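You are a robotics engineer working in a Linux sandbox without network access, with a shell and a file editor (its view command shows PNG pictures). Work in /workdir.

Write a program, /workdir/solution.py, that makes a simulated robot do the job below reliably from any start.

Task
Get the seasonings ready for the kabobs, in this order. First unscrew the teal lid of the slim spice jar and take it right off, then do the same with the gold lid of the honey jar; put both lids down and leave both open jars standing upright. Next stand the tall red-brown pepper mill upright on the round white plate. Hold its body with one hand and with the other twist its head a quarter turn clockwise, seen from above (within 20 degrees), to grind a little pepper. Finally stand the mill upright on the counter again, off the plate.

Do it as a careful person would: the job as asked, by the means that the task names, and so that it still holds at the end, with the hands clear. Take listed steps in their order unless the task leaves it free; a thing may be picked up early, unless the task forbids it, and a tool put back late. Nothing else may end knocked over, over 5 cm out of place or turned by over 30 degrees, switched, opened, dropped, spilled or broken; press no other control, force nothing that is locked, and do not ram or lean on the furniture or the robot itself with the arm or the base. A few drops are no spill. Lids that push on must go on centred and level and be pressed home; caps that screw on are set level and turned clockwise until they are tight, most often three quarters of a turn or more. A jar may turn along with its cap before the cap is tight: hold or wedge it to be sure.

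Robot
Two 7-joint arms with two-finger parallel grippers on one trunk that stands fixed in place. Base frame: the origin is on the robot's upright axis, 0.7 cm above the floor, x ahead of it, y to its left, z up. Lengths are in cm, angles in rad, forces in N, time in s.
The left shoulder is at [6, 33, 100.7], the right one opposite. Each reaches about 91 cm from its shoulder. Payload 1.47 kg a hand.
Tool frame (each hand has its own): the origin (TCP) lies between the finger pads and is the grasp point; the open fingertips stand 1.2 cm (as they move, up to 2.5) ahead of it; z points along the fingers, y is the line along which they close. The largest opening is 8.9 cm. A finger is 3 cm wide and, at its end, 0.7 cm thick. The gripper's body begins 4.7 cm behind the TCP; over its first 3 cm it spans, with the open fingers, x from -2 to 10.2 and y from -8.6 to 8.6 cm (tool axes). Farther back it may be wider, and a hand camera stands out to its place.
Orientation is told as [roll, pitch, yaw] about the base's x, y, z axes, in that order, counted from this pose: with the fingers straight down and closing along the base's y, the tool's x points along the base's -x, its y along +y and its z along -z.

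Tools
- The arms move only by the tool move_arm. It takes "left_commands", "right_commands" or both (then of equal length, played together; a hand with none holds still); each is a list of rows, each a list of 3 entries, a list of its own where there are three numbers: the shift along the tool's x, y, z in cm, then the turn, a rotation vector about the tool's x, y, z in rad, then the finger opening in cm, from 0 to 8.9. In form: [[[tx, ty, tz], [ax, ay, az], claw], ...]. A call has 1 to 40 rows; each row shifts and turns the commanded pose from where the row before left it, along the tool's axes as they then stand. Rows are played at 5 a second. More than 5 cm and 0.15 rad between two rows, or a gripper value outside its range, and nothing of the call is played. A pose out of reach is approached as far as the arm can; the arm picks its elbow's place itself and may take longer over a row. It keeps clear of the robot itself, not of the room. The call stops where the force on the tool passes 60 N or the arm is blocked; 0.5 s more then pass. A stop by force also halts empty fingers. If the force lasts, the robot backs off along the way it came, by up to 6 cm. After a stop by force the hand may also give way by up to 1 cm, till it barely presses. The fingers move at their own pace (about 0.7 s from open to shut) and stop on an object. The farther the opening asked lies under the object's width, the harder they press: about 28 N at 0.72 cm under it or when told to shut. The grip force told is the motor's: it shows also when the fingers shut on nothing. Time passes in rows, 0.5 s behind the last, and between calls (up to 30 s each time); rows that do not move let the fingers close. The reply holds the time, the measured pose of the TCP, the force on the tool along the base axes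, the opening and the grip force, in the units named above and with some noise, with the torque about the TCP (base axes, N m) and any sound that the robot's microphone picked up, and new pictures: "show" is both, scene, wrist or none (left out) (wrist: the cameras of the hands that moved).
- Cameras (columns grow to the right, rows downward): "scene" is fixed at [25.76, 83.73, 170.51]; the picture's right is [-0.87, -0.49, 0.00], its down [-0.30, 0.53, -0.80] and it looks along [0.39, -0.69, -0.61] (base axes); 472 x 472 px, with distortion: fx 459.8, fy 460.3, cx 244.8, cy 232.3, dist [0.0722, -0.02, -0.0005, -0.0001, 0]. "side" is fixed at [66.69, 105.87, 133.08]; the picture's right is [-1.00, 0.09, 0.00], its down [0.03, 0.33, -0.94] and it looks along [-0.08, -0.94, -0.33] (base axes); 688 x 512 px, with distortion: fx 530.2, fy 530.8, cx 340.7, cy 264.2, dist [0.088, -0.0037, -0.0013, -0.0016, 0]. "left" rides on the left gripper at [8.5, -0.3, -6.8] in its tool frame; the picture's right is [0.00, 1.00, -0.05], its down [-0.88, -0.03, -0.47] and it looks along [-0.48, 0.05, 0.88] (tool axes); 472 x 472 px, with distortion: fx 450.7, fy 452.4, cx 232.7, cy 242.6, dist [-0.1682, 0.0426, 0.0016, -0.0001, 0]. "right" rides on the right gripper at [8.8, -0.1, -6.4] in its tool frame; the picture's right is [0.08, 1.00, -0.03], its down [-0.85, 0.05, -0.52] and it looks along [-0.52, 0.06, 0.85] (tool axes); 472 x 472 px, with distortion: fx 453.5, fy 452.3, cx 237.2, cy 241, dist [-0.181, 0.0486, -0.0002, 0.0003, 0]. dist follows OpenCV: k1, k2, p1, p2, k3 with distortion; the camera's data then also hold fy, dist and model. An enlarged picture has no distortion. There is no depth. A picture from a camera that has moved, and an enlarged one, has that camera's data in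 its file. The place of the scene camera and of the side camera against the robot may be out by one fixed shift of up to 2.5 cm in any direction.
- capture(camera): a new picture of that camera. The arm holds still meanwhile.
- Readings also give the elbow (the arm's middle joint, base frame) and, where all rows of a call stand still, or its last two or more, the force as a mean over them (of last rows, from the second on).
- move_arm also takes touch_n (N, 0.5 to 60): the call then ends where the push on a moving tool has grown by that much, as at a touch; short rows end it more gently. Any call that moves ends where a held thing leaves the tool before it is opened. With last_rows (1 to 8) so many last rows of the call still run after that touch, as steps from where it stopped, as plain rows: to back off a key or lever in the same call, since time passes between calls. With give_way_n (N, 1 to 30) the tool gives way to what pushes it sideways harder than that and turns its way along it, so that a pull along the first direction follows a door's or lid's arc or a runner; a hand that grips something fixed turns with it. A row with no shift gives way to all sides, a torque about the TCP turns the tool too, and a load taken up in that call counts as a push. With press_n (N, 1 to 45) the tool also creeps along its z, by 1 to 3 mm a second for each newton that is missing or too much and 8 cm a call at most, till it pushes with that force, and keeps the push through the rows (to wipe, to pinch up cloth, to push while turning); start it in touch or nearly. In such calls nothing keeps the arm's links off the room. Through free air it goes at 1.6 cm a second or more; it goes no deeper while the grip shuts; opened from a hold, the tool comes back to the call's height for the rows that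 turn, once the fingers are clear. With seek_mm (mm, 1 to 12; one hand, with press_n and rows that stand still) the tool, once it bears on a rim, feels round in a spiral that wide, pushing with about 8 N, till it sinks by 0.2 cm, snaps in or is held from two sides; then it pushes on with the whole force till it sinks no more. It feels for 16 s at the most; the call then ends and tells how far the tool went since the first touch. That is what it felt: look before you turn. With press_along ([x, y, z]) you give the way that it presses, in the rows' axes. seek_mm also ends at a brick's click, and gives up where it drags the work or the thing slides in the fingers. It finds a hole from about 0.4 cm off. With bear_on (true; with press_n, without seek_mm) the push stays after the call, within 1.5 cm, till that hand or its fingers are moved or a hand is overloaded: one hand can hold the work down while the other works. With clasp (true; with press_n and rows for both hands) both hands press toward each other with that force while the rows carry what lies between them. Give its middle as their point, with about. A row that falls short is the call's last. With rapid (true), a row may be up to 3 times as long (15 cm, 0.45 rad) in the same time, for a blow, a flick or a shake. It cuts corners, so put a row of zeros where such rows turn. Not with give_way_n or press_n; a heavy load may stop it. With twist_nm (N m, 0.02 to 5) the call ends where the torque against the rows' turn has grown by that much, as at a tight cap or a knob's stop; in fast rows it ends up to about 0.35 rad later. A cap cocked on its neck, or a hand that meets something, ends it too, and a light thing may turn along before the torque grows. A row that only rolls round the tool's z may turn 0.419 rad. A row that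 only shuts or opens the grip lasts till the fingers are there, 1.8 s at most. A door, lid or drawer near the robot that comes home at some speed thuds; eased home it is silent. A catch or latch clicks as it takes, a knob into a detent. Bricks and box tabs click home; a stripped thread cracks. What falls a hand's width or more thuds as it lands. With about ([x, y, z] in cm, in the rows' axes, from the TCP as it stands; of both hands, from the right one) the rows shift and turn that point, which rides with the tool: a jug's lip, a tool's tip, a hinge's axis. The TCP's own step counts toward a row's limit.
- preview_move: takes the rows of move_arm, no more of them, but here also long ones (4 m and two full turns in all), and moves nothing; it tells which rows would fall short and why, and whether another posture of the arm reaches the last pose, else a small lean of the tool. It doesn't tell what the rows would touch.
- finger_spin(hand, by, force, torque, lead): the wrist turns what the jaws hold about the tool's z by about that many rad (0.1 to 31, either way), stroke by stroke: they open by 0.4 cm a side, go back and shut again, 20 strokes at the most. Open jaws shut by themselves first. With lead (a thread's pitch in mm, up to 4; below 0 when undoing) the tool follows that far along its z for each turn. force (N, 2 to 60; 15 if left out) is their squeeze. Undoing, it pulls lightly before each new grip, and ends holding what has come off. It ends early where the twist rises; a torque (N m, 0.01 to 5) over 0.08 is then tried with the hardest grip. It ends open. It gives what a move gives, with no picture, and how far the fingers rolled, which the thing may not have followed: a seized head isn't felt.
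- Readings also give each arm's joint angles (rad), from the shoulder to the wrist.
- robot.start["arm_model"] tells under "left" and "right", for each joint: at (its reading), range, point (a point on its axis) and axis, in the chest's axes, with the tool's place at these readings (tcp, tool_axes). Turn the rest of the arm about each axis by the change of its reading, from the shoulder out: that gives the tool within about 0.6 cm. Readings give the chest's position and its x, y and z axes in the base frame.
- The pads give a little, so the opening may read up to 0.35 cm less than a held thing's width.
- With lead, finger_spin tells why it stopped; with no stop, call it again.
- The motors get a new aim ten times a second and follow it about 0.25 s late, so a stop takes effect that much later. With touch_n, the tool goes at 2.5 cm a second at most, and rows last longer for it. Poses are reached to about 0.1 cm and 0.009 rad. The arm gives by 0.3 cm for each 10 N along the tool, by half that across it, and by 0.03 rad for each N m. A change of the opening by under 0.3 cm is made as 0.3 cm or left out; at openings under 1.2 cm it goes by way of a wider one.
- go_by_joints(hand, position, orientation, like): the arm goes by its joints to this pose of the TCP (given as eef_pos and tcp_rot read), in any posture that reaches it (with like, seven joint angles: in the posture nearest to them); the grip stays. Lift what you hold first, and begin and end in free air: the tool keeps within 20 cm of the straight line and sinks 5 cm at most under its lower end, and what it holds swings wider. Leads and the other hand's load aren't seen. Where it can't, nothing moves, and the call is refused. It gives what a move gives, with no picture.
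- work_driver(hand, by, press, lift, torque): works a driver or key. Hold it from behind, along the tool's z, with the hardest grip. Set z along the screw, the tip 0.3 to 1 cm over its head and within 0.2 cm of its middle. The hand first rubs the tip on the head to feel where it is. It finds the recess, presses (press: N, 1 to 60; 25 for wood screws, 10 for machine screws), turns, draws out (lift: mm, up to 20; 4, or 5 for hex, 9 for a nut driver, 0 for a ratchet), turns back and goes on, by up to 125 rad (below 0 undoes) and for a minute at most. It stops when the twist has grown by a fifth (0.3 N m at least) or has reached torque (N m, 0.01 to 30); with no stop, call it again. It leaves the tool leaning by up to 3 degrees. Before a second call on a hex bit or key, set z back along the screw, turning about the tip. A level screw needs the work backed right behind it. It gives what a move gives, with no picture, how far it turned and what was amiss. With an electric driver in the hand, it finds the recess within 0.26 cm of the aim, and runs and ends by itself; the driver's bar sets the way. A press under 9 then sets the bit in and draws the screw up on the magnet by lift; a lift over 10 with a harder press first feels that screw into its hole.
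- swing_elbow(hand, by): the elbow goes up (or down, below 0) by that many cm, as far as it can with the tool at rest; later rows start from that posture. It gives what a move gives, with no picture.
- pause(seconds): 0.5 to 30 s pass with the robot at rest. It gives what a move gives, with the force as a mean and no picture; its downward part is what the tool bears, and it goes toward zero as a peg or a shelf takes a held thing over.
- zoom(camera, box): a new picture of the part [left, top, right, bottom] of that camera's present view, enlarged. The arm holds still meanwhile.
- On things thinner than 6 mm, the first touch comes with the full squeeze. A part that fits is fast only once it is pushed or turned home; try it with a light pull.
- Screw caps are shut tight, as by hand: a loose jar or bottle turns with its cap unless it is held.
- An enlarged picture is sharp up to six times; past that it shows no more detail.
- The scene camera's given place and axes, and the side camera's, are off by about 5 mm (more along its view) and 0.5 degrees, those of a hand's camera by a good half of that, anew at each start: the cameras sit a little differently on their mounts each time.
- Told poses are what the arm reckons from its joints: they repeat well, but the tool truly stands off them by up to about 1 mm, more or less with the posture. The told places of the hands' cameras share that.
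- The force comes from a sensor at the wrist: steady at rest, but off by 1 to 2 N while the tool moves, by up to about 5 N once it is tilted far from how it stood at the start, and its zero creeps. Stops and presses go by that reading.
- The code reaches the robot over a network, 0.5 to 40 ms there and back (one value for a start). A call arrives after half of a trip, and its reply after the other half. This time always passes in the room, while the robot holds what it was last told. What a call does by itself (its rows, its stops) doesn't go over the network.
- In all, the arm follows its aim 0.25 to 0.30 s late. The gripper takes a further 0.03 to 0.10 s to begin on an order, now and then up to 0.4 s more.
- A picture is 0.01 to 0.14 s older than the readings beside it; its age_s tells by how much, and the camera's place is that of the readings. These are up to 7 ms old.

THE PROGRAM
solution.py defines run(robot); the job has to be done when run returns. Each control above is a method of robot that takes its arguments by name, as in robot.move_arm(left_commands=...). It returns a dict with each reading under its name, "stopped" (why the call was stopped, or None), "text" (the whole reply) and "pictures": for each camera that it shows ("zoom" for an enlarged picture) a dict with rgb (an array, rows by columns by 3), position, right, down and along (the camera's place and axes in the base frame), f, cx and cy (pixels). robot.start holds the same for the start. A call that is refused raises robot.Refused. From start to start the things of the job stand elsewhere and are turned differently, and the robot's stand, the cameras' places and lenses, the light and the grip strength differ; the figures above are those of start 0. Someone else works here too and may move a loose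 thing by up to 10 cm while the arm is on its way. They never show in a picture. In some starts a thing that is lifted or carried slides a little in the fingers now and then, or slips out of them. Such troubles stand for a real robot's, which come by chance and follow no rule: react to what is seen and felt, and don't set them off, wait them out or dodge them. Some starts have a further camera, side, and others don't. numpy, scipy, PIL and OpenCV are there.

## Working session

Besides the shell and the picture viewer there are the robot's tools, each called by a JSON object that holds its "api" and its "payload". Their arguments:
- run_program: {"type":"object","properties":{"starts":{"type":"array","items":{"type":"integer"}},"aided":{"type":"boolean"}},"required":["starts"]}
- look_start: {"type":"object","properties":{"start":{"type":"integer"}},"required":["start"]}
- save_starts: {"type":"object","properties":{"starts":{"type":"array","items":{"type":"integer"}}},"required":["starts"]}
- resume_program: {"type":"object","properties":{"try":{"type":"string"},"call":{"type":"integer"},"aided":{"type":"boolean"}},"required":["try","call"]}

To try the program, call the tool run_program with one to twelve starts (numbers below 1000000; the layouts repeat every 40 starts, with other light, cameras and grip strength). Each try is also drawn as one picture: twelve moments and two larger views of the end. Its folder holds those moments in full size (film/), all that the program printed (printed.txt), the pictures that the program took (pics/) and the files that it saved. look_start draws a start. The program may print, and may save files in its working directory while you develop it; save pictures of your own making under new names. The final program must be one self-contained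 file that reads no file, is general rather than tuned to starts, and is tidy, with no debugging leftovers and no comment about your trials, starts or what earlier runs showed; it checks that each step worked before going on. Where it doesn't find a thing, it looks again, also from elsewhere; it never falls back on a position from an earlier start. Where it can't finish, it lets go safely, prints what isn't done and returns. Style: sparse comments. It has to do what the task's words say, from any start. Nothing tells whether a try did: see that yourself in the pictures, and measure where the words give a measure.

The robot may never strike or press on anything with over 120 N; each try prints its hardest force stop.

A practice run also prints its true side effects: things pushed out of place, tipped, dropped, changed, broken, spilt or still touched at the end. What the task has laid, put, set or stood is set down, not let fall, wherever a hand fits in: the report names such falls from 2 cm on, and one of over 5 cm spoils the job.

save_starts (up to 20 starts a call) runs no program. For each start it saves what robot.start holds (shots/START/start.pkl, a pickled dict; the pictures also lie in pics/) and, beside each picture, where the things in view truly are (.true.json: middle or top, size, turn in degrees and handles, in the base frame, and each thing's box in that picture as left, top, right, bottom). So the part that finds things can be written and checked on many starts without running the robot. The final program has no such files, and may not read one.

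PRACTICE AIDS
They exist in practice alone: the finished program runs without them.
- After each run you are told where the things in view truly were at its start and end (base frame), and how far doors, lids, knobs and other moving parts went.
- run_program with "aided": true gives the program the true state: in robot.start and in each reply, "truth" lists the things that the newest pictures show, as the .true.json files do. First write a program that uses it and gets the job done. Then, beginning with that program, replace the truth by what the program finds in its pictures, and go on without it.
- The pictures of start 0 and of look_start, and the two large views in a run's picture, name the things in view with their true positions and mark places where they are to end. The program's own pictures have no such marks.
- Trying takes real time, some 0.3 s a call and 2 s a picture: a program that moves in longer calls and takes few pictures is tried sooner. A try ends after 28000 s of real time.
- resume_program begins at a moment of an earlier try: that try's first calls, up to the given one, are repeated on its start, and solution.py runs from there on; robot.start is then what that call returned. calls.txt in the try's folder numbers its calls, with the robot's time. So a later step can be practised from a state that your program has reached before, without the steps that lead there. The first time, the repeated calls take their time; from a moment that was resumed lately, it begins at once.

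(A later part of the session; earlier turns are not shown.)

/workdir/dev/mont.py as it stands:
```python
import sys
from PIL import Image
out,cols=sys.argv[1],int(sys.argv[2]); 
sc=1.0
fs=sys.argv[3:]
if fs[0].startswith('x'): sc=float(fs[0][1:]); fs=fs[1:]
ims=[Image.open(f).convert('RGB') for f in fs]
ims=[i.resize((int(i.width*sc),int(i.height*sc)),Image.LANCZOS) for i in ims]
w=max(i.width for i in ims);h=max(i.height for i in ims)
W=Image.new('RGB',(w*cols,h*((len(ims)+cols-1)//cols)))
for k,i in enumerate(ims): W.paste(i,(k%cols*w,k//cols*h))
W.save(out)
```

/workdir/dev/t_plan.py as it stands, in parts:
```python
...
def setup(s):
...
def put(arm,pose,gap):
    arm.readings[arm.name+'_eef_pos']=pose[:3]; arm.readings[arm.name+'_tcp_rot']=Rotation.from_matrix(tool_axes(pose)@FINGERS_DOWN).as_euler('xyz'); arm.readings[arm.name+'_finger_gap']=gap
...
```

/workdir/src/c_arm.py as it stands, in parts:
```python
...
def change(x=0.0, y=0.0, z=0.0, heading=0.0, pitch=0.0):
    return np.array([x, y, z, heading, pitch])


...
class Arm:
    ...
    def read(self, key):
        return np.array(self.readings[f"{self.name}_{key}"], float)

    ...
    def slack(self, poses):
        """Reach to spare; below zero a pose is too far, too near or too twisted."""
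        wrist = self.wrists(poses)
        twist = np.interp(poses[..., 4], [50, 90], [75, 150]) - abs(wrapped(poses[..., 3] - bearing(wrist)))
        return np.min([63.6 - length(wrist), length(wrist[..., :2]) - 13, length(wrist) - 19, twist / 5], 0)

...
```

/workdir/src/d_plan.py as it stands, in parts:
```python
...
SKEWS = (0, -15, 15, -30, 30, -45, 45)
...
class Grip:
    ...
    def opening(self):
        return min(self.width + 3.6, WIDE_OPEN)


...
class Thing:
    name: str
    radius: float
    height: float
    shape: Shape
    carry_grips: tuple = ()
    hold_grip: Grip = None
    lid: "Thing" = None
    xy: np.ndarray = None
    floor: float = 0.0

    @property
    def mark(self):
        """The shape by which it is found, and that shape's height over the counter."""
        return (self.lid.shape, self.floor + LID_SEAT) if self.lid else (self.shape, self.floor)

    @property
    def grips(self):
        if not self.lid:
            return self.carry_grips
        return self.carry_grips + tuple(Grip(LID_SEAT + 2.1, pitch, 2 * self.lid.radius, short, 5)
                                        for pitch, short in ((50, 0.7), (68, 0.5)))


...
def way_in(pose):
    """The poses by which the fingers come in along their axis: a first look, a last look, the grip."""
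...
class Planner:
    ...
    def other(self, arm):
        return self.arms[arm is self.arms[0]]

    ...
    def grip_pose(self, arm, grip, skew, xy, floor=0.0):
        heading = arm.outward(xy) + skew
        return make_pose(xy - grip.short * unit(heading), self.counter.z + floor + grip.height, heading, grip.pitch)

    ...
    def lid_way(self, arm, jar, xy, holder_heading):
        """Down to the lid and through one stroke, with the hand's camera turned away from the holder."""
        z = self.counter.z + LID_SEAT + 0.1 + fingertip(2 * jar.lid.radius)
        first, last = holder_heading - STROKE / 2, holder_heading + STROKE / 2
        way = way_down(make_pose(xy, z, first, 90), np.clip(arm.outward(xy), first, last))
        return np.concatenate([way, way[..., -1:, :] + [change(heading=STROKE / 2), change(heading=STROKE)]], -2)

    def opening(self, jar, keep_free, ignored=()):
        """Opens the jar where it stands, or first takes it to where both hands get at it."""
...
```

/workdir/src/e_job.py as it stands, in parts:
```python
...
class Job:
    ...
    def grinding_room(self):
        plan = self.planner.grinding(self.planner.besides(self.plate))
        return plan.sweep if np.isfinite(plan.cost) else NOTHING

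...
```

```bash
cd /workdir && cut -c1-170 runs/008_start0/log.txt | sed -e 's/ q (.*)//' | awk 'NR<=140'
```

```text
   3.5 #1 r go_b 0  (43.18 -54.49 130.01 -29.94 51.90) gap 8.87 F (0.4 0.1 0.4) T (0.00 0.09 -0.01)  
   7.0 #2 l go_b 0  (43.15 54.57 129.99 30.22 51.78) gap 8.87 F (0.1 -0.1 0.0) T (0.01 0.01 0.02)  
  10.0 #3 l move 12  (60.14 24.25 127.86 -9.09 59.12) gap 8.87 F (0.0 -0.2 0.0) T (0.02 -0.01 0.03)  
  10.0 #4 left capture
  12.1 #5 l move 7  (60.39 9.32 127.81 -23.07 59.29) gap 8.87 F (-0.1 -0.3 0.1) T (0.04 0.00 0.03)  
  12.1 #6 left capture
  15.4 #7 l move 13  (43.37 54.61 127.02 29.72 51.90) gap 8.87 F (0.3 -0.1 0.2) T (-0.01 0.04 0.02)  
  18.9 #8 r move 15  (60.09 -9.80 127.89 23.12 59.00) gap 8.87 F (0.0 -0.1 0.6) T (0.01 0.05 -0.01)  
  18.9 #9 right capture
  21.0 #10 r move 7  (59.71 -24.79 127.97 8.97 59.29) gap 8.87 F (0.2 0.0 0.4) T (0.00 0.08 0.00)  
  21.0 #11 right capture
  23.1 #12 r move 7  (59.70 -39.54 128.03 -6.94 59.00) gap 8.87 F (0.3 0.2 0.2) T (-0.02 0.07 -0.01)  
  23.1 #13 right capture
  25.6 #14 r move 7  (62.71 -54.27 127.43 -20.57 58.83) gap 8.87 F (0.3 -0.2 0.1) T (0.03 0.06 0.01)  
  25.6 #15 right capture
  27.6 #16 r move 7  (58.40 -66.46 126.97 -32.52 50.41) gap 8.87 F (0.5 -0.2 0.3) T (0.03 0.10 0.01)  
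  27.6 #17 right capture
  30.1 #18 l move 9  (62.81 39.60 127.34 7.02 58.89) gap 8.87 F (0.0 0.0 0.4) T (0.00 0.03 0.00)  
  30.1 #19 left capture
  32.2 #20 l move 7  (62.98 54.66 127.46 20.83 59.06) gap 8.87 F (0.1 -0.3 0.4) T (0.03 0.04 0.03)  
  32.2 #21 left capture
  34.2 #22 l move 7  (58.75 66.95 126.95 32.99 50.41) gap 8.87 F (-0.1 -0.1 0.1) T (0.01 0.00 0.02)  
  34.2 #23 left capture
  34.2       fit teal share 1.00 (60.03 10.94 99.12) dz -0.08 size 0.990
  34.2       fit teal share 0.14 (85.50 -22.82 99.14) dz -0.05 size 1.008
  34.2       fit teal share 0.00 (86.40 32.80 99.20) dz 0.00 size 1.000
  34.2    locate spice jar True (60.03 10.94) ERR (0.03 0.04) z 90.60
  34.2       fit gold share 0.90 (72.31 -6.00 99.20) dz 0.00 size 0.992
  34.2       fit gold share 0.37 (80.29 11.18 98.60) dz -0.59 size 0.933
  34.2       fit gold share 0.50 (90.38 11.11 99.08) dz -0.12 size 0.957
  34.2    locate honey jar True (72.31 -6.00) ERR (0.11 -0.00) z 90.60
  34.2       fit red share 0.90 (67.98 -37.81 90.66) dz 0.06 size 0.975
  34.2       fit red share 0.00 (61.60 81.60 90.60) dz 0.00 size 1.000
  34.2       fit red share 0.28 (61.58 76.96 90.00) dz -0.59 size 1.094
  34.2    locate pepper mill True (67.98 -37.81) ERR (0.08 -0.01) z 90.60
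  34.2       fit white share 0.98 (66.34 44.63 90.58) dz -0.01 size 1.024
  34.2       fit white share 0.22 (87.63 -36.00 90.57) dz -0.03 size 1.011
  34.2       fit white share 0.28 (89.79 44.71 90.83) dz 0.23 size 1.078
  34.2    locate plate True (66.34 44.63) ERR (0.04 0.03) z 90.60
  34.2 ## plan carry c14 spice jar right h4.6 p25 0 (60.0 10.9) (62.6 6.2) cpu 1
  40.1 #24 l move 7  (43.20 54.50 126.57 30.03 51.84) gap 8.87 F (-0.1 0.1 0.0) T (-0.02 -0.01 0.00)  
  45.1 #25 r move 22  (49.16 2.00 105.94 39.08 25.02) gap 7.88 F (-0.2 0.5 0.8) T (-0.06 0.09 -0.09)  
  45.1 #26 right capture
  45.1       fit teal share 1.00 (60.02 10.92 99.19) dz -0.15 size 0.980
  45.1    locate spice jar True (60.02 10.92) ERR (0.02 0.02) z 90.74
  47.3 #27 r move 6  (54.66 6.64 98.34 39.19 24.91) gap 7.88 F (-0.3 0.2 0.6) T (-0.02 0.06 -0.07)  
  47.3 #28 right capture
  47.3       fit teal share 1.00 (60.04 10.96 99.11) dz -0.23 size 0.985
  47.3    locate spice jar True (60.04 10.96) ERR (0.04 0.06) z 90.74
  49.4 #29 r move 5  (59.65 10.61 95.35 39.19 24.91) gap 7.88 F (-0.2 0.3 0.6) T (-0.03 0.05 -0.07)  
  51.1 #30 r move 1  (59.66 10.63 95.34 39.19 24.91) gap 4.19 F (-0.1 0.4 0.7) T (-0.05 0.09 -0.07)  
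  52.1 #31 r move 2  (59.64 10.63 96.60 39.19 25.20) gap 4.19 F (-0.1 0.0 -1.0) T (-0.02 0.06 -0.04)  
  53.3 #32 r move 2  (62.06 5.99 96.69 34.47 25.08) gap 4.19 F (-0.3 0.4 -0.5) T (-0.06 0.10 -0.08)  
  55.5 #33 r move 19 {'touch_n': 3} (62.23 5.98 95.31 34.36 24.97) gap 4.19 F (-0.1 0.1 0.6) T (-0.03 0.06 -0.05) stopped in row 9 (rig
  56.7 #34 r move 1  (62.14 5.95 95.33 34.36 24.97) gap 7.20 F (0.3 0.4 1.0) T (-0.05 0.13 -0.04)  
  56.7 ## plan unscrew c1 spice jar right h5.2 p12 -15 (62.6 6.2)  cpu 1
  60.0 #35 r move 9  (51.04 -1.78 120.56 34.47 25.20) gap 7.20 F (0.4 0.5 1.3) T (-0.06 0.16 -0.05)  
  62.8 #36 r move 11  (48.35 1.24 106.83 19.81 11.90) gap 7.92 F (0.3 0.0 0.5) T (0.02 0.09 0.00)  
  62.8 #37 right capture
  62.8       fit teal share 1.00 (62.62 6.25 99.20) dz -0.13 size 0.985
  62.8       fit teal share 0.21 (59.55 5.22 99.21) dz -0.12 size 0.981
  62.8    locate spice jar True (62.62 6.25) ERR (0.02 0.05) z 90.73
  65.2 #38 r move 7  (55.69 3.79 97.50 19.64 11.79) gap 7.92 F (0.3 0.3 0.4) T (0.00 0.07 -0.04)  
  65.2 #39 right capture
  65.2       fit teal share 1.00 (62.77 6.29 99.08) dz -0.26 size 0.988
  65.2       fit teal share 1.00 (62.75 6.29 99.10) dz -0.24 size 0.988
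  65.2    locate spice jar True (62.77 6.29) ERR (0.17 0.09) z 90.73
  67.3 #40 r move 5  (62.31 6.16 95.89 19.53 12.31) gap 7.92 F (0.4 0.2 1.0) T (-0.02 0.15 -0.03)  
  69.0 #41 r move 1  (62.33 6.11 95.90 19.70 12.31) gap 4.25 F (0.3 0.4 0.5) T (-0.01 0.10 -0.09)  
  69.0 #42 right capture
  69.0       fit teal share 1.00 (62.67 6.24 99.08) dz -0.25 size 0.987
  69.0    locate spice jar True (62.67 6.24) ERR (0.07 0.04) z 90.73
  73.0 #43 l move 16  (62.60 6.19 109.73 -18.31 74.99) gap 5.69 F (0.0 -0.1 0.1) T (0.01 0.00 0.01)  
  74.3 #44 l move 3  (62.79 6.22 104.36 -18.31 89.89) gap 5.69 F (0.1 0.4 -0.4) T (-0.06 0.01 -0.01)  
  76.0 #45 l move 6 {'touch_n': 6} (62.61 6.25 101.89 -18.31 89.89) gap 5.69 F (0.0 -0.1 0.4) T (0.02 0.01 0.01)  
  77.8 #46 l move 1  (62.61 6.24 101.89 -18.31 89.89) gap 3.89 F (-0.2 -0.1 0.3) T (-0.02 0.00 0.00)  
  80.8 #47 l move 11  (62.60 6.24 101.99 57.62 89.89) gap 3.89 F (1.4 -1.4 2.4) T (-0.13 -0.04 0.00)  
  81.8 #48 l move 2  (62.66 6.20 102.31 57.62 89.77) gap 3.89 F (1.5 -1.4 -5.9) T (-0.07 -0.05 -0.01)  
  82.5 #49 l move 1  (62.62 6.23 101.98 57.62 90.00) gap 3.89 F (0.9 -1.8 -0.5) T (-0.08 0.00 0.01)  
  83.7 #50 l move 1  (62.60 6.26 101.82 57.62 89.89) gap 5.27 F (-0.1 0.0 0.0) T (-0.01 -0.02 0.00)  
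  85.1 #51 l move 4  (62.63 6.37 101.89 -18.48 90.17) gap 5.33 F (0.1 0.3 0.3) T (-0.04 0.01 0.00)  
  86.6 #52 l move 1  (62.61 6.24 101.87 -18.08 90.17) gap 3.89 F (-0.3 0.0 0.2) T (-0.07 -0.01 -0.01)  
  89.4 #53 l move 11  (62.60 6.23 101.99 57.90 90.29) gap 3.89 F (1.3 -1.0 2.6) T (-0.05 -0.04 -0.01)  
  90.4 #54 l move 2  (62.62 6.21 102.25 57.73 90.23) gap 3.89 F (1.7 -1.1 -5.8) T (-0.05 -0.09 0.00)  
  91.2 #55 l move 1  (62.60 6.23 101.96 57.73 90.34) gap 3.89 F (1.0 -1.8 -0.5) T (-0.07 -0.05 0.00)  
  92.1 #56 l move 1  (62.65 6.27 101.94 57.67 90.11) gap 5.27 F (-0.4 0.0 0.1) T (-0.01 -0.06 0.00)  
  93.6 #57 l move 4  (62.58 6.30 101.86 -18.31 90.00) gap 5.27 F (-0.2 0.0 0.2) T (0.00 -0.03 0.01)  
  94.8 #58 l move 1  (62.57 6.22 101.93 -18.54 90.00) gap 3.89 F (-1.8 -0.7 2.4) T (-0.07 0.00 0.00)  
  97.6 #59 l move 11  (62.60 6.16 102.02 57.79 90.23) gap 3.89 F (0.1 -2.5 2.1) T (-0.07 -0.05 -0.01)  
  98.6 #60 l move 2  (62.59 6.24 102.10 57.79 90.29) gap 3.89 F (1.1 -2.6 -4.3) T (-0.13 -0.11 -0.01)  
  99.3 #61 l move 1  (62.62 6.17 102.02 57.67 90.29) gap 3.89 F (-0.1 -3.4 2.6) T (-0.11 -0.04 0.00)  
 101.2 #62 l move 1  (62.61 6.16 102.02 57.79 90.29) gap 5.27 F (-0.2 0.1 0.1) T (-0.02 -0.03 0.00)  
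 102.5 #63 l move 4  (62.58 6.27 101.88 -18.60 90.17) gap 5.27 F (-0.2 0.2 0.3) T (-0.05 -0.03 0.00)  
 104.1 #64 l move 1  (62.59 6.21 101.95 -18.08 90.23) gap 3.89 F (0.6 -0.3 2.3) T (-0.04 -0.01 0.00)  
 106.8 #65 l move 11  (62.60 6.21 102.00 58.02 90.29) gap 3.89 F (0.8 -1.1 3.2) T (-0.05 -0.01 0.00)  
 107.8 #66 l move 2  (62.59 6.22 102.57 57.79 90.34) gap 3.89 F (0.1 -0.2 -0.2) T (-0.09 -0.03 -0.01)  
 109.2 #67 l move 4 {'touch_n': 6} (62.61 6.27 104.25 57.79 90.29) gap 3.89 F (-0.2 -0.1 -0.1) T (0.01 -0.03 0.00)  
 112.4 #68 l move 12  (70.63 14.24 94.79 27.71 90.00) gap 3.89 F (-0.5 0.4 0.3) T (-0.08 -0.08 -0.01)  
 114.8 #69 l move 11 {'touch_n': 3} (70.60 14.23 93.18 27.71 90.00) gap 3.89 F (-0.5 0.3 0.9) T (-0.05 -0.02 0.00) stopped in row 9 (left
 115.8 #70 l move 1  (70.60 14.23 93.18 27.71 90.00) gap 5.40 F (-0.2 0.3 0.2) T (-0.05 -0.02 0.00)  
 118.2 #71 l move 9  (58.39 17.51 119.83 27.68 83.58) gap 5.40 F (0.1 0.4 -0.1) T (-0.06 0.02 0.00)  
 121.1 #72 l move 11  (43.22 54.52 126.90 30.29 51.90) gap 8.87 F (-0.3 -0.1 0.3) T (-0.01 -0.01 -0.01)  
 122.3 #73 r move 1  (62.33 6.05 95.89 19.59 12.31) gap 7.88 F (0.2 0.2 0.9) T (-0.01 0.12 -0.03)  
 122.3 ## plan carry c13 honey jar right h4.6 p25 0 (72.3 -6.0) (62.6 -11.8) cpu 1
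 125.9 #74 r move 11  (48.46 1.12 126.37 19.75 11.91) gap 7.88 F (0.5 0.1 0.9) T (-0.01 0.10 -0.03)  
 128.8 #75 r move 9  (59.18 -11.25 106.23 22.38 24.97) gap 8.87 F (0.3 0.2 0.7) T (-0.01 0.10 -0.02)  
 128.8 #76 right capture
 128.8       fit gold share 1.00 (72.22 -6.00 99.23) dz -0.10 size 0.982
 128.8       fit gold share 0.42 (76.71 0.84 99.75) dz 0.42 size 1.059
 128.8       fit gold share 0.45 (81.33 2.24 99.71) dz 0.38 size 1.053
 128.8    locate honey jar True (72.22 -6.00) ERR (0.02 -0.00) z 90.73
 130.8 #77 r move 6  (65.90 -8.66 98.27 21.97 24.97) gap 8.87 F (0.2 0.1 0.8) T (-0.02 0.11 -0.02)  
 130.8 #78 right capture
 130.8       fit gold share 1.00 (72.25 -6.02 99.17) dz -0.16 size 0.984
 130.8       fit gold share 0.47 (76.66 0.11 99.34) dz 0.01 size 1.001
 130.8    locate honey jar True (72.25 -6.02) ERR (0.05 -0.02) z 90.73
 132.4 #79 r move 5  (71.81 -6.20 95.34 21.93 24.97) gap 8.87 F (0.0 0.2 1.0) T (-0.03 0.12 -0.05)  
 134.1 #80 r move 1  (71.81 -6.22 95.36 22.03 25.08) gap 6.91 F (0.1 0.3 0.9) T (0.02 0.05 -0.05)  
 135.3 #81 r move 2  (71.75 -6.15 96.57 22.03 25.08) gap 6.91 F (-0.2 0.3 -3.6) T (-0.02 0.08 -0.06)  
 136.8 #82 r move 5  (62.17 -12.04 96.61 20.51 25.03) gap 6.91 F (0.2 0.2 -3.3) T (-0.03 0.15 -0.02)  
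 139.0 #83 r move 19 {'touch_n': 3} (62.14 -12.05 95.36 20.61 25.08) gap 6.91 F (0.2 0.2 -2.1) T (0.02 0.12 -0.02) stopped in row 8 (ri
 140.0 #84 r move 1  (62.19 -12.06 95.35 20.61 25.08) gap 8.87 F (0.2 0.3 0.8) T (-0.03 0.12 -0.04)  
 140.0 ## plan unscrew c0 honey jar left h5.2 p12 0 (62.6 -11.8)  cpu 1
 143.3 #85 r move 9  (49.37 -16.79 120.42 20.73 24.91) gap 8.87 F (0.2 0.5 0.7) T (-0.02 0.08 -0.06)  
 146.1 #86 r move 10  (43.24 -54.57 126.71 -30.22 52.01) gap 8.87 F (0.5 0.2 0.2) T (-0.02 0.07 -0.01)  
 150.9 #87 r go_b 0  (43.18 -54.50 126.74 -29.89 51.78) gap 8.87 F (0.4 -0.4 0.3) T (0.05 0.07 0.03)  
 155.7 #88 l move 21  (50.71 -2.40 106.98 -38.08 12.02) gap 8.87 F (-0.2 0.1 0.2) T (0.02 0.02 0.02)  
 155.7 #89 left capture
 155.7       fit gold share 0.86 (62.59 -11.81 99.29) dz -0.10 size 0.980
 155.7       fit gold share 0.00 (57.60 -12.80 99.39) dz 0.00 size 1.000
 155.7    locate honey jar True (62.59 -11.81) ERR (-0.01 0.09) z 90.79
 158.2 #90 l move 7  (56.86 -7.33 97.45 -38.70 11.91) gap 8.87 F (-0.3 0.0 0.3) T (0.02 0.04 0.05)  
 158.2 #91 left capture
 158.2       fit gold share 1.00 (62.69 -11.94 99.20) dz -0.19 size 0.982
 158.2    locate honey jar True (62.69 -11.94) ERR (0.09 -0.04) z 90.79
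 160.2 #92 l move 5  (62.26 -11.64 95.99 -38.59 11.85) gap 8.87 F (-0.2 -0.1 0.4) T (0.03 0.03 0.05)  
 161.9 #93 l move 1  (62.33 -11.61 96.08 -38.31 11.79) gap 6.88 F (-0.7 0.5 4.4) T (0.16 0.22 0.00)  
 161.9 #94 left capture
 161.9       fit gold share 1.00 (62.67 -12.07 99.23) dz -0.17 size 0.991
 161.9    locate honey jar True (62.67 -12.07) ERR (-0.03 -0.07) z 90.80
```

View /workdir/runs/008_start0/film.png

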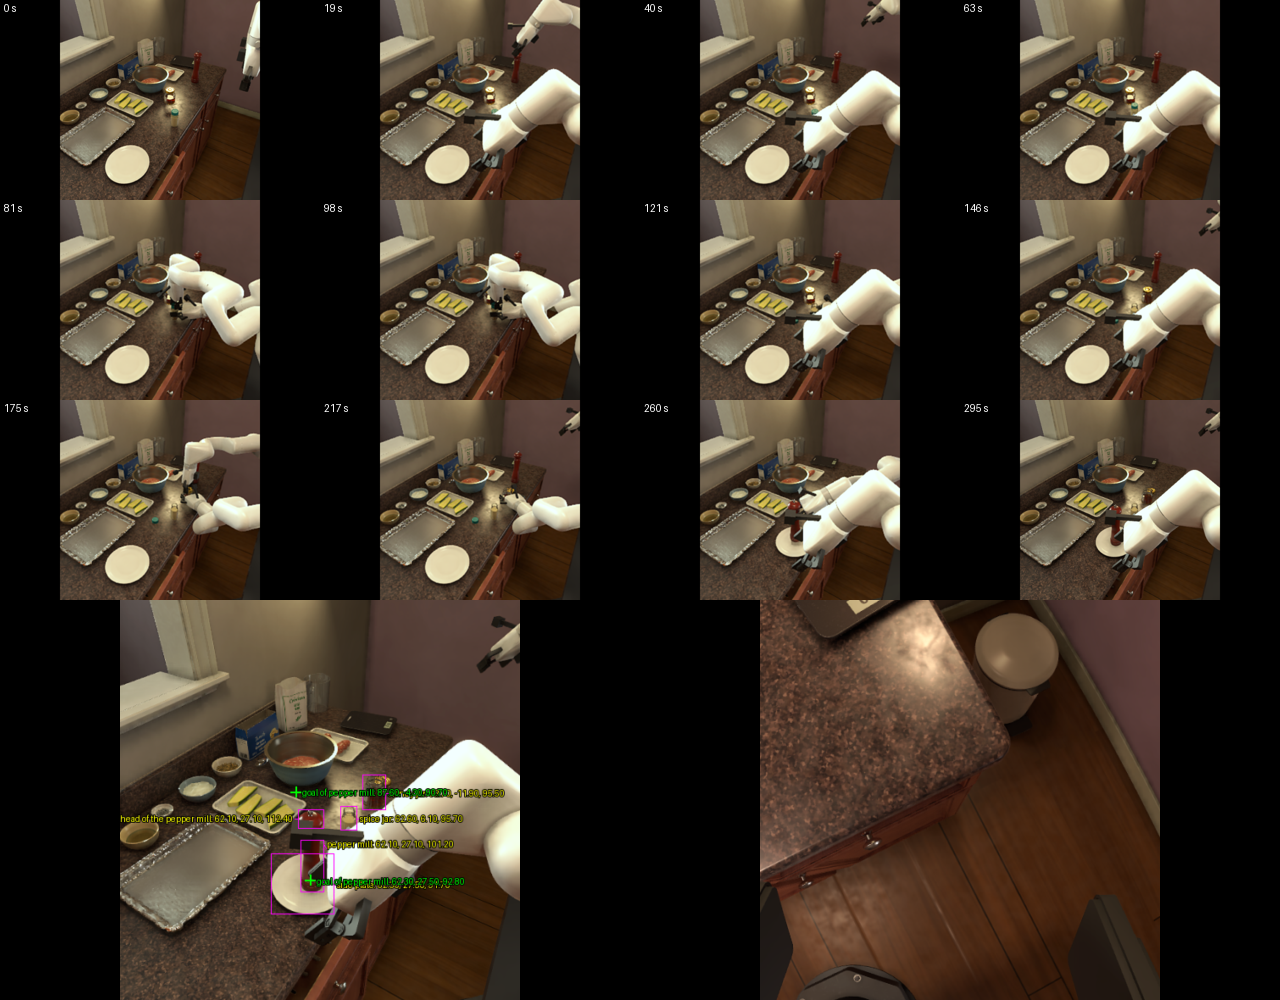

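```bash
cd /workdir && cut -c1-190 runs/008_start0/log.txt | sed -e 's/ q (.*)//' | awk 'NR>140' | grep -v capture | head -135; ls runs/008_start0/pics | tail -30 | grep png | tr '\n' ' '
```

```text
 165.9 #95 r move 14  (62.65 -12.18 109.50 -0.42 75.22) gap 7.69 F (0.2 -0.4 0.4) T (0.05 0.04 0.03)  
 168.8 #96 r move 11  (62.75 -11.98 104.18 -76.30 89.71) gap 7.69 F (0.2 -0.6 0.2) T (0.09 0.02 0.01)  
 170.6 #97 r move 6 {'touch_n': 6} (62.65 -12.06 101.57 -76.29 90.17) gap 7.69 F (0.1 -0.6 0.3) T (0.08 0.00 0.02)  
 172.3 #98 r move 1  (62.64 -12.08 101.59 -76.41 90.17) gap 5.89 F (0.9 0.1 0.5) T (0.16 0.09 -0.01)  
 175.1 #99 r move 11  (62.68 -12.01 101.69 -0.26 90.11) gap 5.89 F (-0.9 2.4 2.5) T (-0.48 -0.32 0.01)  
 176.1 #100 r move 2  (62.64 -12.05 101.78 -0.49 90.29) gap 5.89 F (1.7 1.1 -10.0) T (0.04 -0.03 0.03)  
 176.9 #101 r move 1  (62.64 -12.00 101.69 -0.38 90.11) gap 5.89 F (1.1 1.9 -1.6) T (0.03 0.17 0.01)  
 177.8 #102 r move 1  (62.65 -12.07 101.60 -0.38 90.11) gap 7.27 F (0.2 0.1 0.4) T (-0.02 0.02 0.02)  
 179.2 #103 r move 4  (62.67 -12.14 101.58 -76.52 90.34) gap 7.27 F (0.1 -0.1 0.0) T (0.02 0.02 0.02)  
 180.8 #104 r move 1  (62.66 -12.11 101.59 -76.41 90.34) gap 5.89 F (0.5 -0.1 -0.1) T (0.02 0.04 0.01)  
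 183.6 #105 r move 11  (62.70 -12.04 101.69 -0.21 90.29) gap 5.89 F (4.6 0.7 0.6) T (0.40 0.26 0.00)  
 184.6 #106 r move 2  (62.70 -12.07 101.70 -0.21 90.52) gap 5.89 F (2.7 1.2 -7.7) T (0.10 -0.13 0.02)  
 185.4 #107 r move 1  (62.75 -12.02 101.70 -0.32 90.29) gap 5.89 F (3.0 0.8 -0.3) T (0.37 0.28 0.00)  
 186.4 #108 r move 1  (62.66 -12.03 101.59 -0.26 90.40) gap 7.27 F (0.2 0.0 0.0) T (-0.01 0.02 0.01)  
 187.8 #109 r move 4  (62.67 -12.02 101.56 -76.41 90.00) gap 7.27 F (-0.3 0.1 0.0) T (0.00 -0.04 0.02)  
 189.3 #110 r move 1  (62.67 -12.10 101.68 -76.47 90.00) gap 5.89 F (0.4 -0.5 1.7) T (0.14 0.12 0.01)  
 192.1 #111 r move 11  (62.71 -11.96 101.76 0.03 90.17) gap 5.89 F (1.3 1.2 3.4) T (0.08 -0.16 0.00)  
 193.1 #112 r move 2  (62.69 -12.06 101.76 -0.02 90.40) gap 5.89 F (2.9 0.5 -5.5) T (0.22 -0.18 0.00)  
 193.8 #113 r move 1  (62.73 -12.00 101.77 -0.09 90.17) gap 5.89 F (2.9 0.3 2.3) T (0.11 -0.06 0.00)  
 194.8 #114 r move 1  (62.64 -12.04 101.59 -0.09 90.17) gap 7.27 F (-0.1 -0.5 0.2) T (0.06 -0.02 0.01)  
 196.2 #115 r move 4  (62.62 -12.03 101.66 -76.41 90.00) gap 7.27 F (0.4 -0.3 0.0) T (0.03 0.06 0.01)  
 197.9 #116 r move 1  (62.65 -12.03 101.62 -76.41 90.00) gap 5.89 F (1.0 -0.2 0.1) T (0.07 0.00 0.00)  
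 200.8 #117 r move 11  (62.66 -12.00 101.67 -0.09 90.06) gap 5.89 F (1.6 0.0 2.0) T (0.10 -0.06 0.00)  
 201.9 #118 r move 2  (62.68 -12.09 102.30 -0.21 90.17) gap 5.89 F (0.8 0.1 -0.3) T (0.07 0.00 0.00)  
 203.3 #119 r move 4 {'touch_n': 6} (62.67 -12.10 103.96 -0.21 90.17) gap 5.89 F (-0.1 -0.5 -0.5) T (0.07 -0.02 0.00)  
 206.6 #120 r move 12  (64.67 -23.75 94.52 -30.52 90.23) gap 5.89 F (0.0 -0.2 -0.3) T (0.03 0.00 0.01)  
 208.9 #121 r move 10 {'touch_n': 3} (64.68 -23.76 92.92 -30.52 90.23) gap 5.89 F (0.0 -0.3 0.5) T (0.06 0.02 0.01): the force
 209.9 #122 r move 1  (64.68 -23.76 92.92 -30.51 90.23) gap 7.40 F (0.1 -0.4 0.1) T (0.05 0.01 0.01)  
 212.9 #123 r move 8  (57.56 -23.59 119.81 -30.00 90.11) gap 7.40 F (0.0 -0.4 0.1) T (0.05 0.00 0.01)  
 216.3 #124 r move 10  (43.28 -54.45 126.91 -29.86 51.90) gap 8.87 F (0.3 -0.3 0.3) T (0.04 0.06 0.03)  
 217.5 #125 l move 1  (62.40 -11.53 96.06 -38.30 11.39) gap 8.84 F (-0.4 -0.3 0.5) T (0.03 0.05 0.10)  
 217.5 ## plan slide c23 plate left h3.3 p60 0 (66.3 44.6) (62.5 28.2) cpu 0
 220.9 #126 l move 11  (50.82 -2.56 126.49 -38.38 12.08) gap 8.84 F (-0.1 -0.2 0.5) T (0.04 0.05 0.05)  
 224.5 #127 l move 15  (62.63 43.64 127.65 10.75 59.12) gap 8.84 F (-1.0 -0.1 0.3) T (0.01 -0.11 0.00)  
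 224.5       fit white share 0.94 (66.26 44.59 90.81) dz 0.01 size 1.022
 224.5       fit white share 0.18 (84.69 45.36 90.81) dz 0.01 size 1.031
 224.5    locate plate True (66.26 44.59) ERR (-0.04 -0.01) z 90.80
 226.7 #129 l move 8  (66.27 44.58 103.04 3.36 60.09) gap 4.97 F (-0.8 0.0 0.4) T (0.00 -0.07 0.01)  
 226.7       fit white share 0.83 (66.25 44.53 90.82) dz 0.02 size 1.026
 226.7    locate plate True (66.25 44.53) ERR (-0.05 -0.07) z 90.80
 228.5 #131 l move 4  (66.32 44.64 95.65 3.47 60.03) gap 4.97 F (-1.0 -0.3 0.5) T (0.03 -0.10 0.02)  
 230.8 #132 l move 13 {'touch_n': 3} (66.28 44.61 94.09 3.36 60.09) gap 4.97 F (-0.6 0.0 1.1) T (-0.01 -0.03 0.01): the force 
 236.0 #133 l move 23 {'press_n': 15} (62.37 26.43 94.04 3.18 58.89) gap 5.04 F (-0.7 -1.8 14.5) T (-0.06 -0.03 -0.11)  
 237.0 #134 l move 2  (62.08 26.66 95.72 3.64 59.92) gap 4.97 F (-0.6 0.0 0.2) T (0.01 -0.06 0.01)  
 238.9 #135 l move 7  (62.04 26.67 120.21 3.53 59.98) gap 4.97 F (-0.8 -0.1 -0.1) T (0.01 -0.11 0.00)  
 240.5 #136 l move 5  (58.67 28.39 127.69 -4.88 58.77) gap 8.84 F (-0.7 0.1 0.2) T (-0.02 -0.08 0.00)  
 240.5       fit white share 0.94 (62.33 27.56 90.81) dz 0.01 size 1.022
 240.5       fit white share 0.00 (79.20 30.40 90.80) dz 0.00 size 1.000
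 240.5       fit white share 0.00 (57.60 43.20 90.80) dz 0.00 size 1.000
 240.5    locate plate True (62.33 27.56) ERR (0.03 0.06) z 90.80
 240.5 ## plan carry c36 pepper mill right h16.3 p25 0 (68.0 -37.8) (62.3 27.6) cpu 1
 243.7 #138 l move 10  (43.28 54.53 126.79 29.77 51.90) gap 8.84 F (-0.7 0.2 0.3) T (-0.04 -0.07 -0.03)  
 246.1 #139 r move 9  (54.11 -36.74 118.09 -4.50 25.08) gap 7.99 F (0.3 0.3 0.5) T (0.00 0.08 -0.03)  
 246.1       fit red share 0.98 (68.07 -37.75 90.52) dz -0.28 size 1.003
 246.1       fit red share 0.35 (71.29 -37.50 90.20) dz -0.60 size 1.001
 246.1       fit red share 0.20 (81.63 -36.74 90.92) dz 0.13 size 1.060
 246.1    locate pepper mill True (68.07 -37.75) ERR (0.17 0.05) z 90.80
 248.0 #141 r move 6  (61.45 -37.24 110.07 -4.45 25.08) gap 7.99 F (0.4 0.0 0.7) T (0.01 0.12 0.00)  
 248.0       fit red share 0.97 (67.99 -37.76 90.64) dz -0.16 size 1.004
 248.0       fit red share 0.38 (72.21 -37.73 91.05) dz 0.25 size 1.049
 248.0       fit red share 0.32 (78.48 -36.02 90.95) dz 0.15 size 1.018
 248.0    locate pepper mill True (67.99 -37.76) ERR (0.09 0.04) z 90.80
 249.8 #143 r move 5  (67.75 -37.75 107.15 -4.50 25.08) gap 7.99 F (0.3 0.1 0.7) T (0.01 0.12 -0.01)  
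 251.5 #144 r move 1  (67.74 -37.65 107.15 -4.53 24.91) gap 4.36 F (0.3 0.1 1.1) T (0.12 0.14 0.01)  
 252.5 #145 r move 2  (67.71 -37.82 108.32 -3.96 24.91) gap 4.36 F (0.6 0.2 -2.0) T (0.01 0.09 -0.03)  
 260.2 #146 r move 35  (62.26 27.33 110.70 46.91 24.62) gap 4.36 F (-0.4 0.5 -1.6) T (-0.05 0.04 -0.12)  
 263.8 #147 r move 40 {'touch_n': 3} (62.32 27.28 107.79 46.91 24.51) gap 4.36 F (-0.2 0.0 1.1) T (-0.01 0.04 -0.04): the for
 264.8 #148 r move 1  (62.32 27.27 107.78 46.91 24.51) gap 7.40 F (-0.1 -0.2 0.7) T (-0.02 0.05 -0.03)  
 264.8 ## plan grind c1 pepper mill right h7.0 p14 0 (62.3 27.6) (75.0 0.0) cpu 0
 266.7 #149 r move 6  (53.00 17.46 120.85 46.90 24.80) gap 7.40 F (-0.3 0.2 1.2) T (-0.09 0.10 -0.08)  
 268.9 #150 r move 8  (52.08 16.59 109.45 47.01 14.08) gap 8.21 F (-0.2 0.3 0.7) T (-0.04 0.05 -0.08)  
 268.9       fit red share 0.66 (62.63 27.80 90.88) dz -0.56 size 0.989
 268.9       fit red share 0.34 (66.40 31.52 91.58) dz 0.14 size 1.029
 268.9       fit red share 0.00 (72.00 36.00 91.45) dz 0.00 size 1.000
 268.9    locate pepper mill True (62.63 27.80) ERR (0.53 0.70) z 90.80
 271.0 #152 r move 7  (57.79 22.58 100.17 46.89 14.08) gap 8.21 F (-0.5 0.1 0.4) T (0.00 0.02 -0.11)  
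 271.0       fit red share 0.54 (64.18 29.32 91.36) dz -0.09 size 0.964
 271.0       fit red share 0.68 (67.70 32.13 91.45) dz 0.00 size 0.998
 271.0       fit red share 0.73 (71.79 35.40 91.28) dz -0.17 size 0.999
 271.0    locate pepper mill True (71.79 35.40) ERR (9.69 8.30) z 90.80
 273.4 #154 r move 9  (52.41 16.71 125.41 46.95 14.20) gap 8.21 F (-0.1 0.2 0.3) T (0.00 0.03 -0.09)  
 277.8 #155 r move 19  (43.41 -54.46 126.60 -29.61 51.78) gap 8.87 F (0.7 -0.2 0.2) T (0.02 0.11 0.00)  
 280.6 #156 l move 11  (67.28 34.99 127.59 1.87 57.91) gap 8.84 F (-0.7 -0.2 0.3) T (0.02 -0.06 0.03)  
 280.6       fit red share 0.20 (59.66 26.37 91.41) dz -0.04 size 0.984
 280.6    locate pepper mill False (71.79 35.40)  z 90.80
 282.7 #158 l move 7  (66.09 46.91 127.48 13.55 56.08) gap 8.84 F (-0.7 -0.2 0.4) T (0.02 -0.05 0.02)  
 282.7    locate pepper mill False (71.79 35.40)  z 90.80
 285.1 #160 l move 9  (66.67 23.01 127.54 -9.37 56.71) gap 8.84 F (-0.6 -0.1 0.1) T (0.01 -0.06 0.03)  
 285.1       fit red share 0.00 (57.60 27.20 91.45) dz 0.00 size 1.000
 285.1       fit red share 0.49 (57.20 31.79 91.64) dz 0.20 size 1.072
 285.1       fit red share 0.46 (61.84 27.19 91.15) dz -0.29 size 0.987
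 285.1    locate pepper mill False (71.79 35.40)  z 90.80
 288.0 #162 l move 11  (62.99 59.14 127.22 24.46 50.01) gap 8.84 F (-0.5 -0.2 0.3) T (0.00 -0.04 0.00)  
 288.0       fit red share 0.45 (62.69 76.41 91.36) dz -0.09 size 0.965
 288.0       fit red share 0.00 (63.20 71.20 91.45) dz 0.00 size 1.000
 288.0    locate pepper mill False (71.79 35.40)  z 90.80
 291.7 #164 l move 15  (64.41 10.13 127.41 -20.96 51.96) gap 8.84 F (-0.5 0.2 0.2) T (-0.02 -0.04 0.01)  
 291.7       fit red share 0.35 (89.94 -6.21 91.61) dz 0.16 size 1.061
 291.7    locate pepper mill False (71.79 35.40)  z 90.80
 295.0 #166 l move 13  (43.13 54.59 126.85 29.82 51.90) gap 8.84 F (-0.3 -0.2 0.5) T (0.00 0.00 0.01)  
112_left.png 114_left.png 117_left.png 157_left.png 159_left.png 167_left.png 171_right.png 173_right.png 183_right.png 185_right.png 190_left.png 192_left.png 194_left.png 196_left.png 198_left.png 
```

```bash
cd /workdir && P=runs/008_start0/pics; python dev/mont.py pics/a.png 3 $P/171_right.png $P/173_right.png $P/183_right.png $P/185_right.png $P/190_left.png $P/194_left.png
```

```text
(no output)
```

View /workdir/pics/a.png

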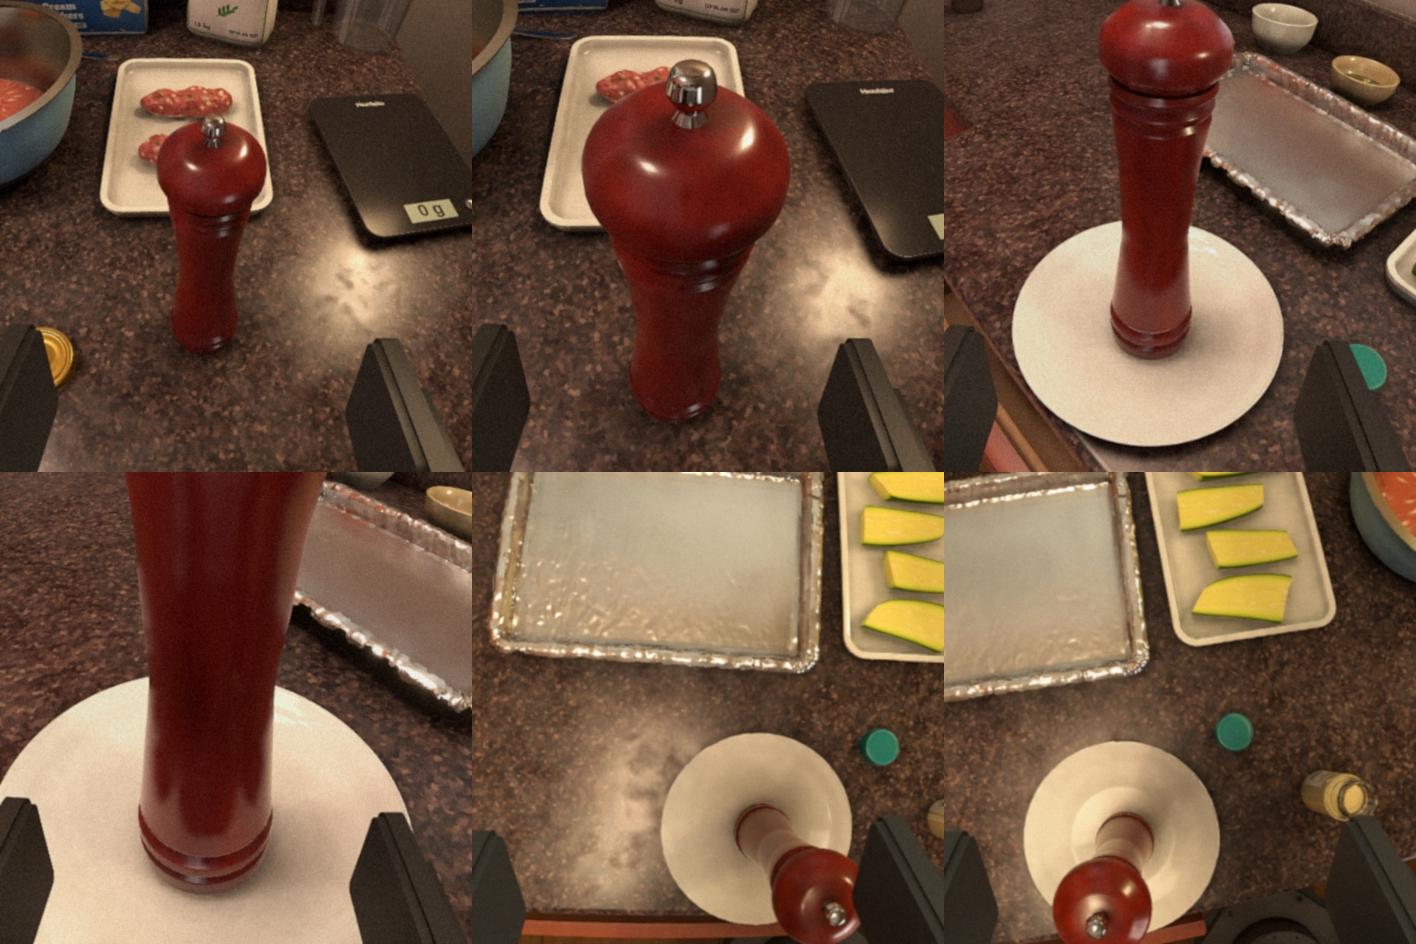

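```bash
cd /workdir && export OMP_NUM_THREADS=1 OPENBLAS_NUM_THREADS=1 && time python dev/t_plan.py "[6,17,28,33,9,22,38,1,3,10,24,25]"
```

```text
6 4s n4 S>57,10(r25/0) US(r0,c0)64,17 H>60,-4(l68/0) FAIL:lid
17 3s n3 US(r-15,c8)69,14 H>63,-9(r25/0) FAIL:lid
28 5s n5 H>67,-7(l25/15) S>63,7(l25/0) US(r-15,c3)64,15 H>63,-7(r25/-15) FAIL:lid
33 4s n4 S>59,9(r25/-15) US(r0,c1)67,18 H>60,-3(r25/-15) FAIL:lid
9 3s n4 S>59,-35(r50/0) US(l0,c0)56,-45 UH(l15,c3)49,-32 FAIL:
22 4s n5 S>58,-36(r50/-15) US(l0,c0)66,-33 UH(l0,c1)51,-44 P>69,-16 FAIL:
38 4s n4 H>45,-41(l25/0) US(l0,c2)56,-43 UH(l0,c0)40,-53 FAIL:
1 6s n10 S>61,-8(l68/0) US(l30,c5)67,-3 H>61,8(l25/-15) UH(r-30,c1)71,17 P>59,30 HOPEN>58,0(l25/0) M>59,30(r25/0) G(r0,90,c0) M>56,60(l14/-15) P>58,42
3 8s n11 S>64,-11(l50/0) US(l0,c0)64,-20 UH(r-15,c31)65,1 HOPEN>76,9(l25/0) P>67,23 SOPEN>64,-43(r25/-15) LID>60,-14(l62/0) M>67,23(r14/0) G(r0,62,c1) M>65,-1(l14/0) P>65,49
10 7s n9 S>57,9(l25/-15) US(r0,c0)64,2 SOPEN>58,-7(r25/0) UH(r-30,c10)70,26 P>57,35 M>57,35(r25/0) G(r0,90,c2) M>57,13(r14/0) P>57,53
24 5s n9 S>59,-4(r25/0) US(l0,c1)64,-11 UH(r-30,c2)69,19 P>58,32 SOPEN>65,-39(r25/0) M>58,32(r14/0) G(r0,90,c0) M>55,58(l14/-15) P>57,42
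25 9s n12 S>61,-4(l25/0) US(l15,c1)62,6 SOPEN>73,-11(l25/0) H>61,-6(l25/0) UH(l0,c5)74,-25 P>65,26 LID>72,5(l62/0) HOPEN>71,-3(l25/0) M>65,26(l14/0) G(r0,75,c1) M>69,73(l14/0) P>69,56
real	0m34.056s
user	1m2.011s
sys	0m0.304s
```

```bash
cd /workdir && export OMP_NUM_THREADS=1 OPENBLAS_NUM_THREADS=1 && cat > /tmp/d1.py <<'EOF'
import sys; sys.argv=['x']; __name__='x'
exec(open('dev/t_plan.py').read())
np.set_printoptions(precision=1,suppress=True,linewidth=200)
J=setup(17); P=J.planner; L,R=J.arms
J.spice.xy=np.array([64.4,6.9]); H=J.honey; H.xy=np.array([63.,-9])
p=P.opening(H,J.grinding_room()); print(p.step,p.cost,p.details[1].name,p.details[3])
t,arm,g,sk=p.details[:4]
tu=P.other(arm); h=P.grip_pose(arm,g,sk,t.xy); put(arm,h,g.width); w=P.lid_way(tu,t,t.xy,h[3]); print(w, tu.slack(w)); s=w[-1]+change(z=2.5); print(tu.slack(s))
J=setup(38); P=J.planner; L,R=J.arms; M=J.mill
for a in J.arms:
  for g in M.grips:
    print(a.name,g.pitch,[float(np.round(a.slack(way_in(P.grip_pose(a,g,sk,M.xy))).min(),1)) for sk in SKEWS])
J=setup(9); P=J.planner; L,R=J.arms; M=J.mill
for g in M.grips:
    print(a.name,g.pitch,[a.slack(way_in(P.grip_pose(R,g,sk,M.xy))) for sk in SKEWS])
EOF
python /tmp/d1.py; python dev/mont.py pics/a.png 3 shots/9/pics/*scene.png shots/22/pics/*scene.png shots/38/pics/*scene.png
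```

```text
Traceback (most recent call last):
  File "/tmp/d1.py", line 2, in <module>
    exec(open('dev/t_plan.py').read())
    ~~~~^^^^^^^^^^^^^^^^^^^^^^^^^^^^^^
  File "<string>", line 4, in <module>
  File "<string>", line 539, in <module>
AttributeError: 'NoneType' object has no attribute '__dict__'. Did you mean: '__dir__'?
```

View /workdir/pics/a.png

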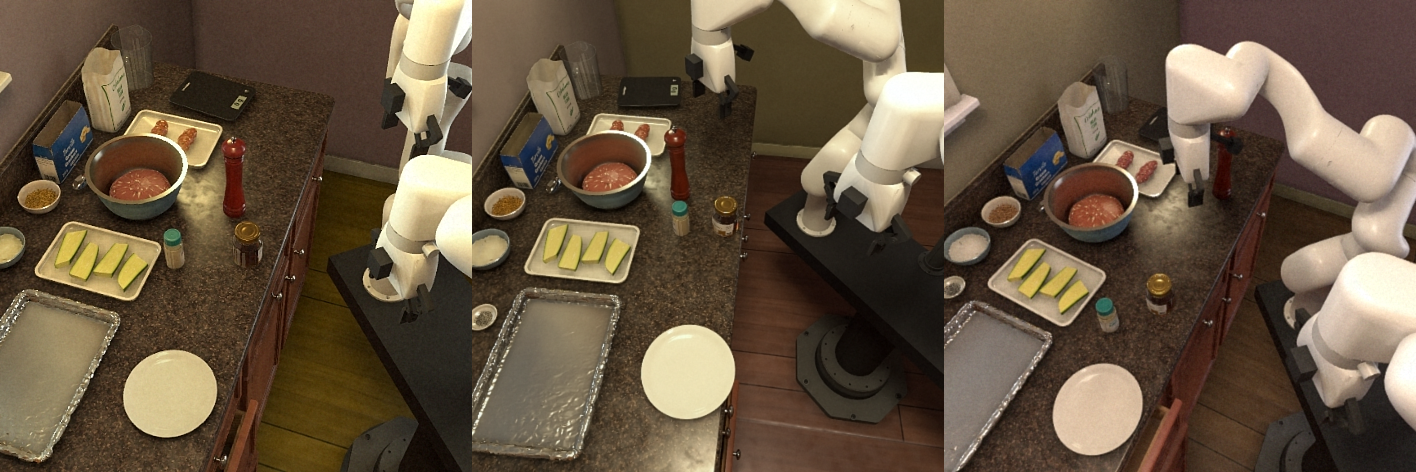

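```bash
cd /workdir && export OMP_NUM_THREADS=1 OPENBLAS_NUM_THREADS=1 && sed -i 's/lid: "Thing" = None/lid: object = None/' src/d_plan.py && python /tmp/d1.py
```

```text
unscrew 0.4512381245851397 left 0
[[ 63.   -9.  110.1   1.6  75. ]
 [ 63.   -9.  104.7 -74.4  90. ]
 [ 63.   -9.  102.1 -74.4  90. ]
 [ 63.   -9.  102.1 -36.4  90. ]
 [ 63.   -9.  102.1   1.6  90. ]] [5.8 2.3 3.4 3.4 3.4]
2.3003154242583506
left 14 [-14.8, -15.9, -15.9, -19.3, -19.3, -24.4, -24.4]
left 25 [-15.8, -16.9, -16.9, -20.2, -20.2, -25.2, -25.2]
right 14 [-21.0, -6.6, -6.6, -6.2, -6.2, -7.7, -7.7]
right 25 [-12.3, -3.7, -3.7, -5.6, -5.6, -7.3, -7.3]
right 14 [array([-12.2, -10.3,  -3.7]), array([-3.7, -6. , -1.4]), array([-3.7, -6. , -1.4]), array([-5.6, -1.4,  2. ]), array([-5.6, -1.4,  2. ]), array([-7.2, -4.4, -1.8]), array([-7.2, -4.4, -1.8])]
right 25 [array([-11.1,  -3.8,  -0.7]), array([-2.5, -0.7,  1.2]), array([-2.5, -0.7,  1.2]), array([-5. , -1. ,  2.1]), array([-5. , -1. ,  2.1]), array([-6.8, -4.2, -1.7]), array([-6.8, -4.2, -1.7])]
```

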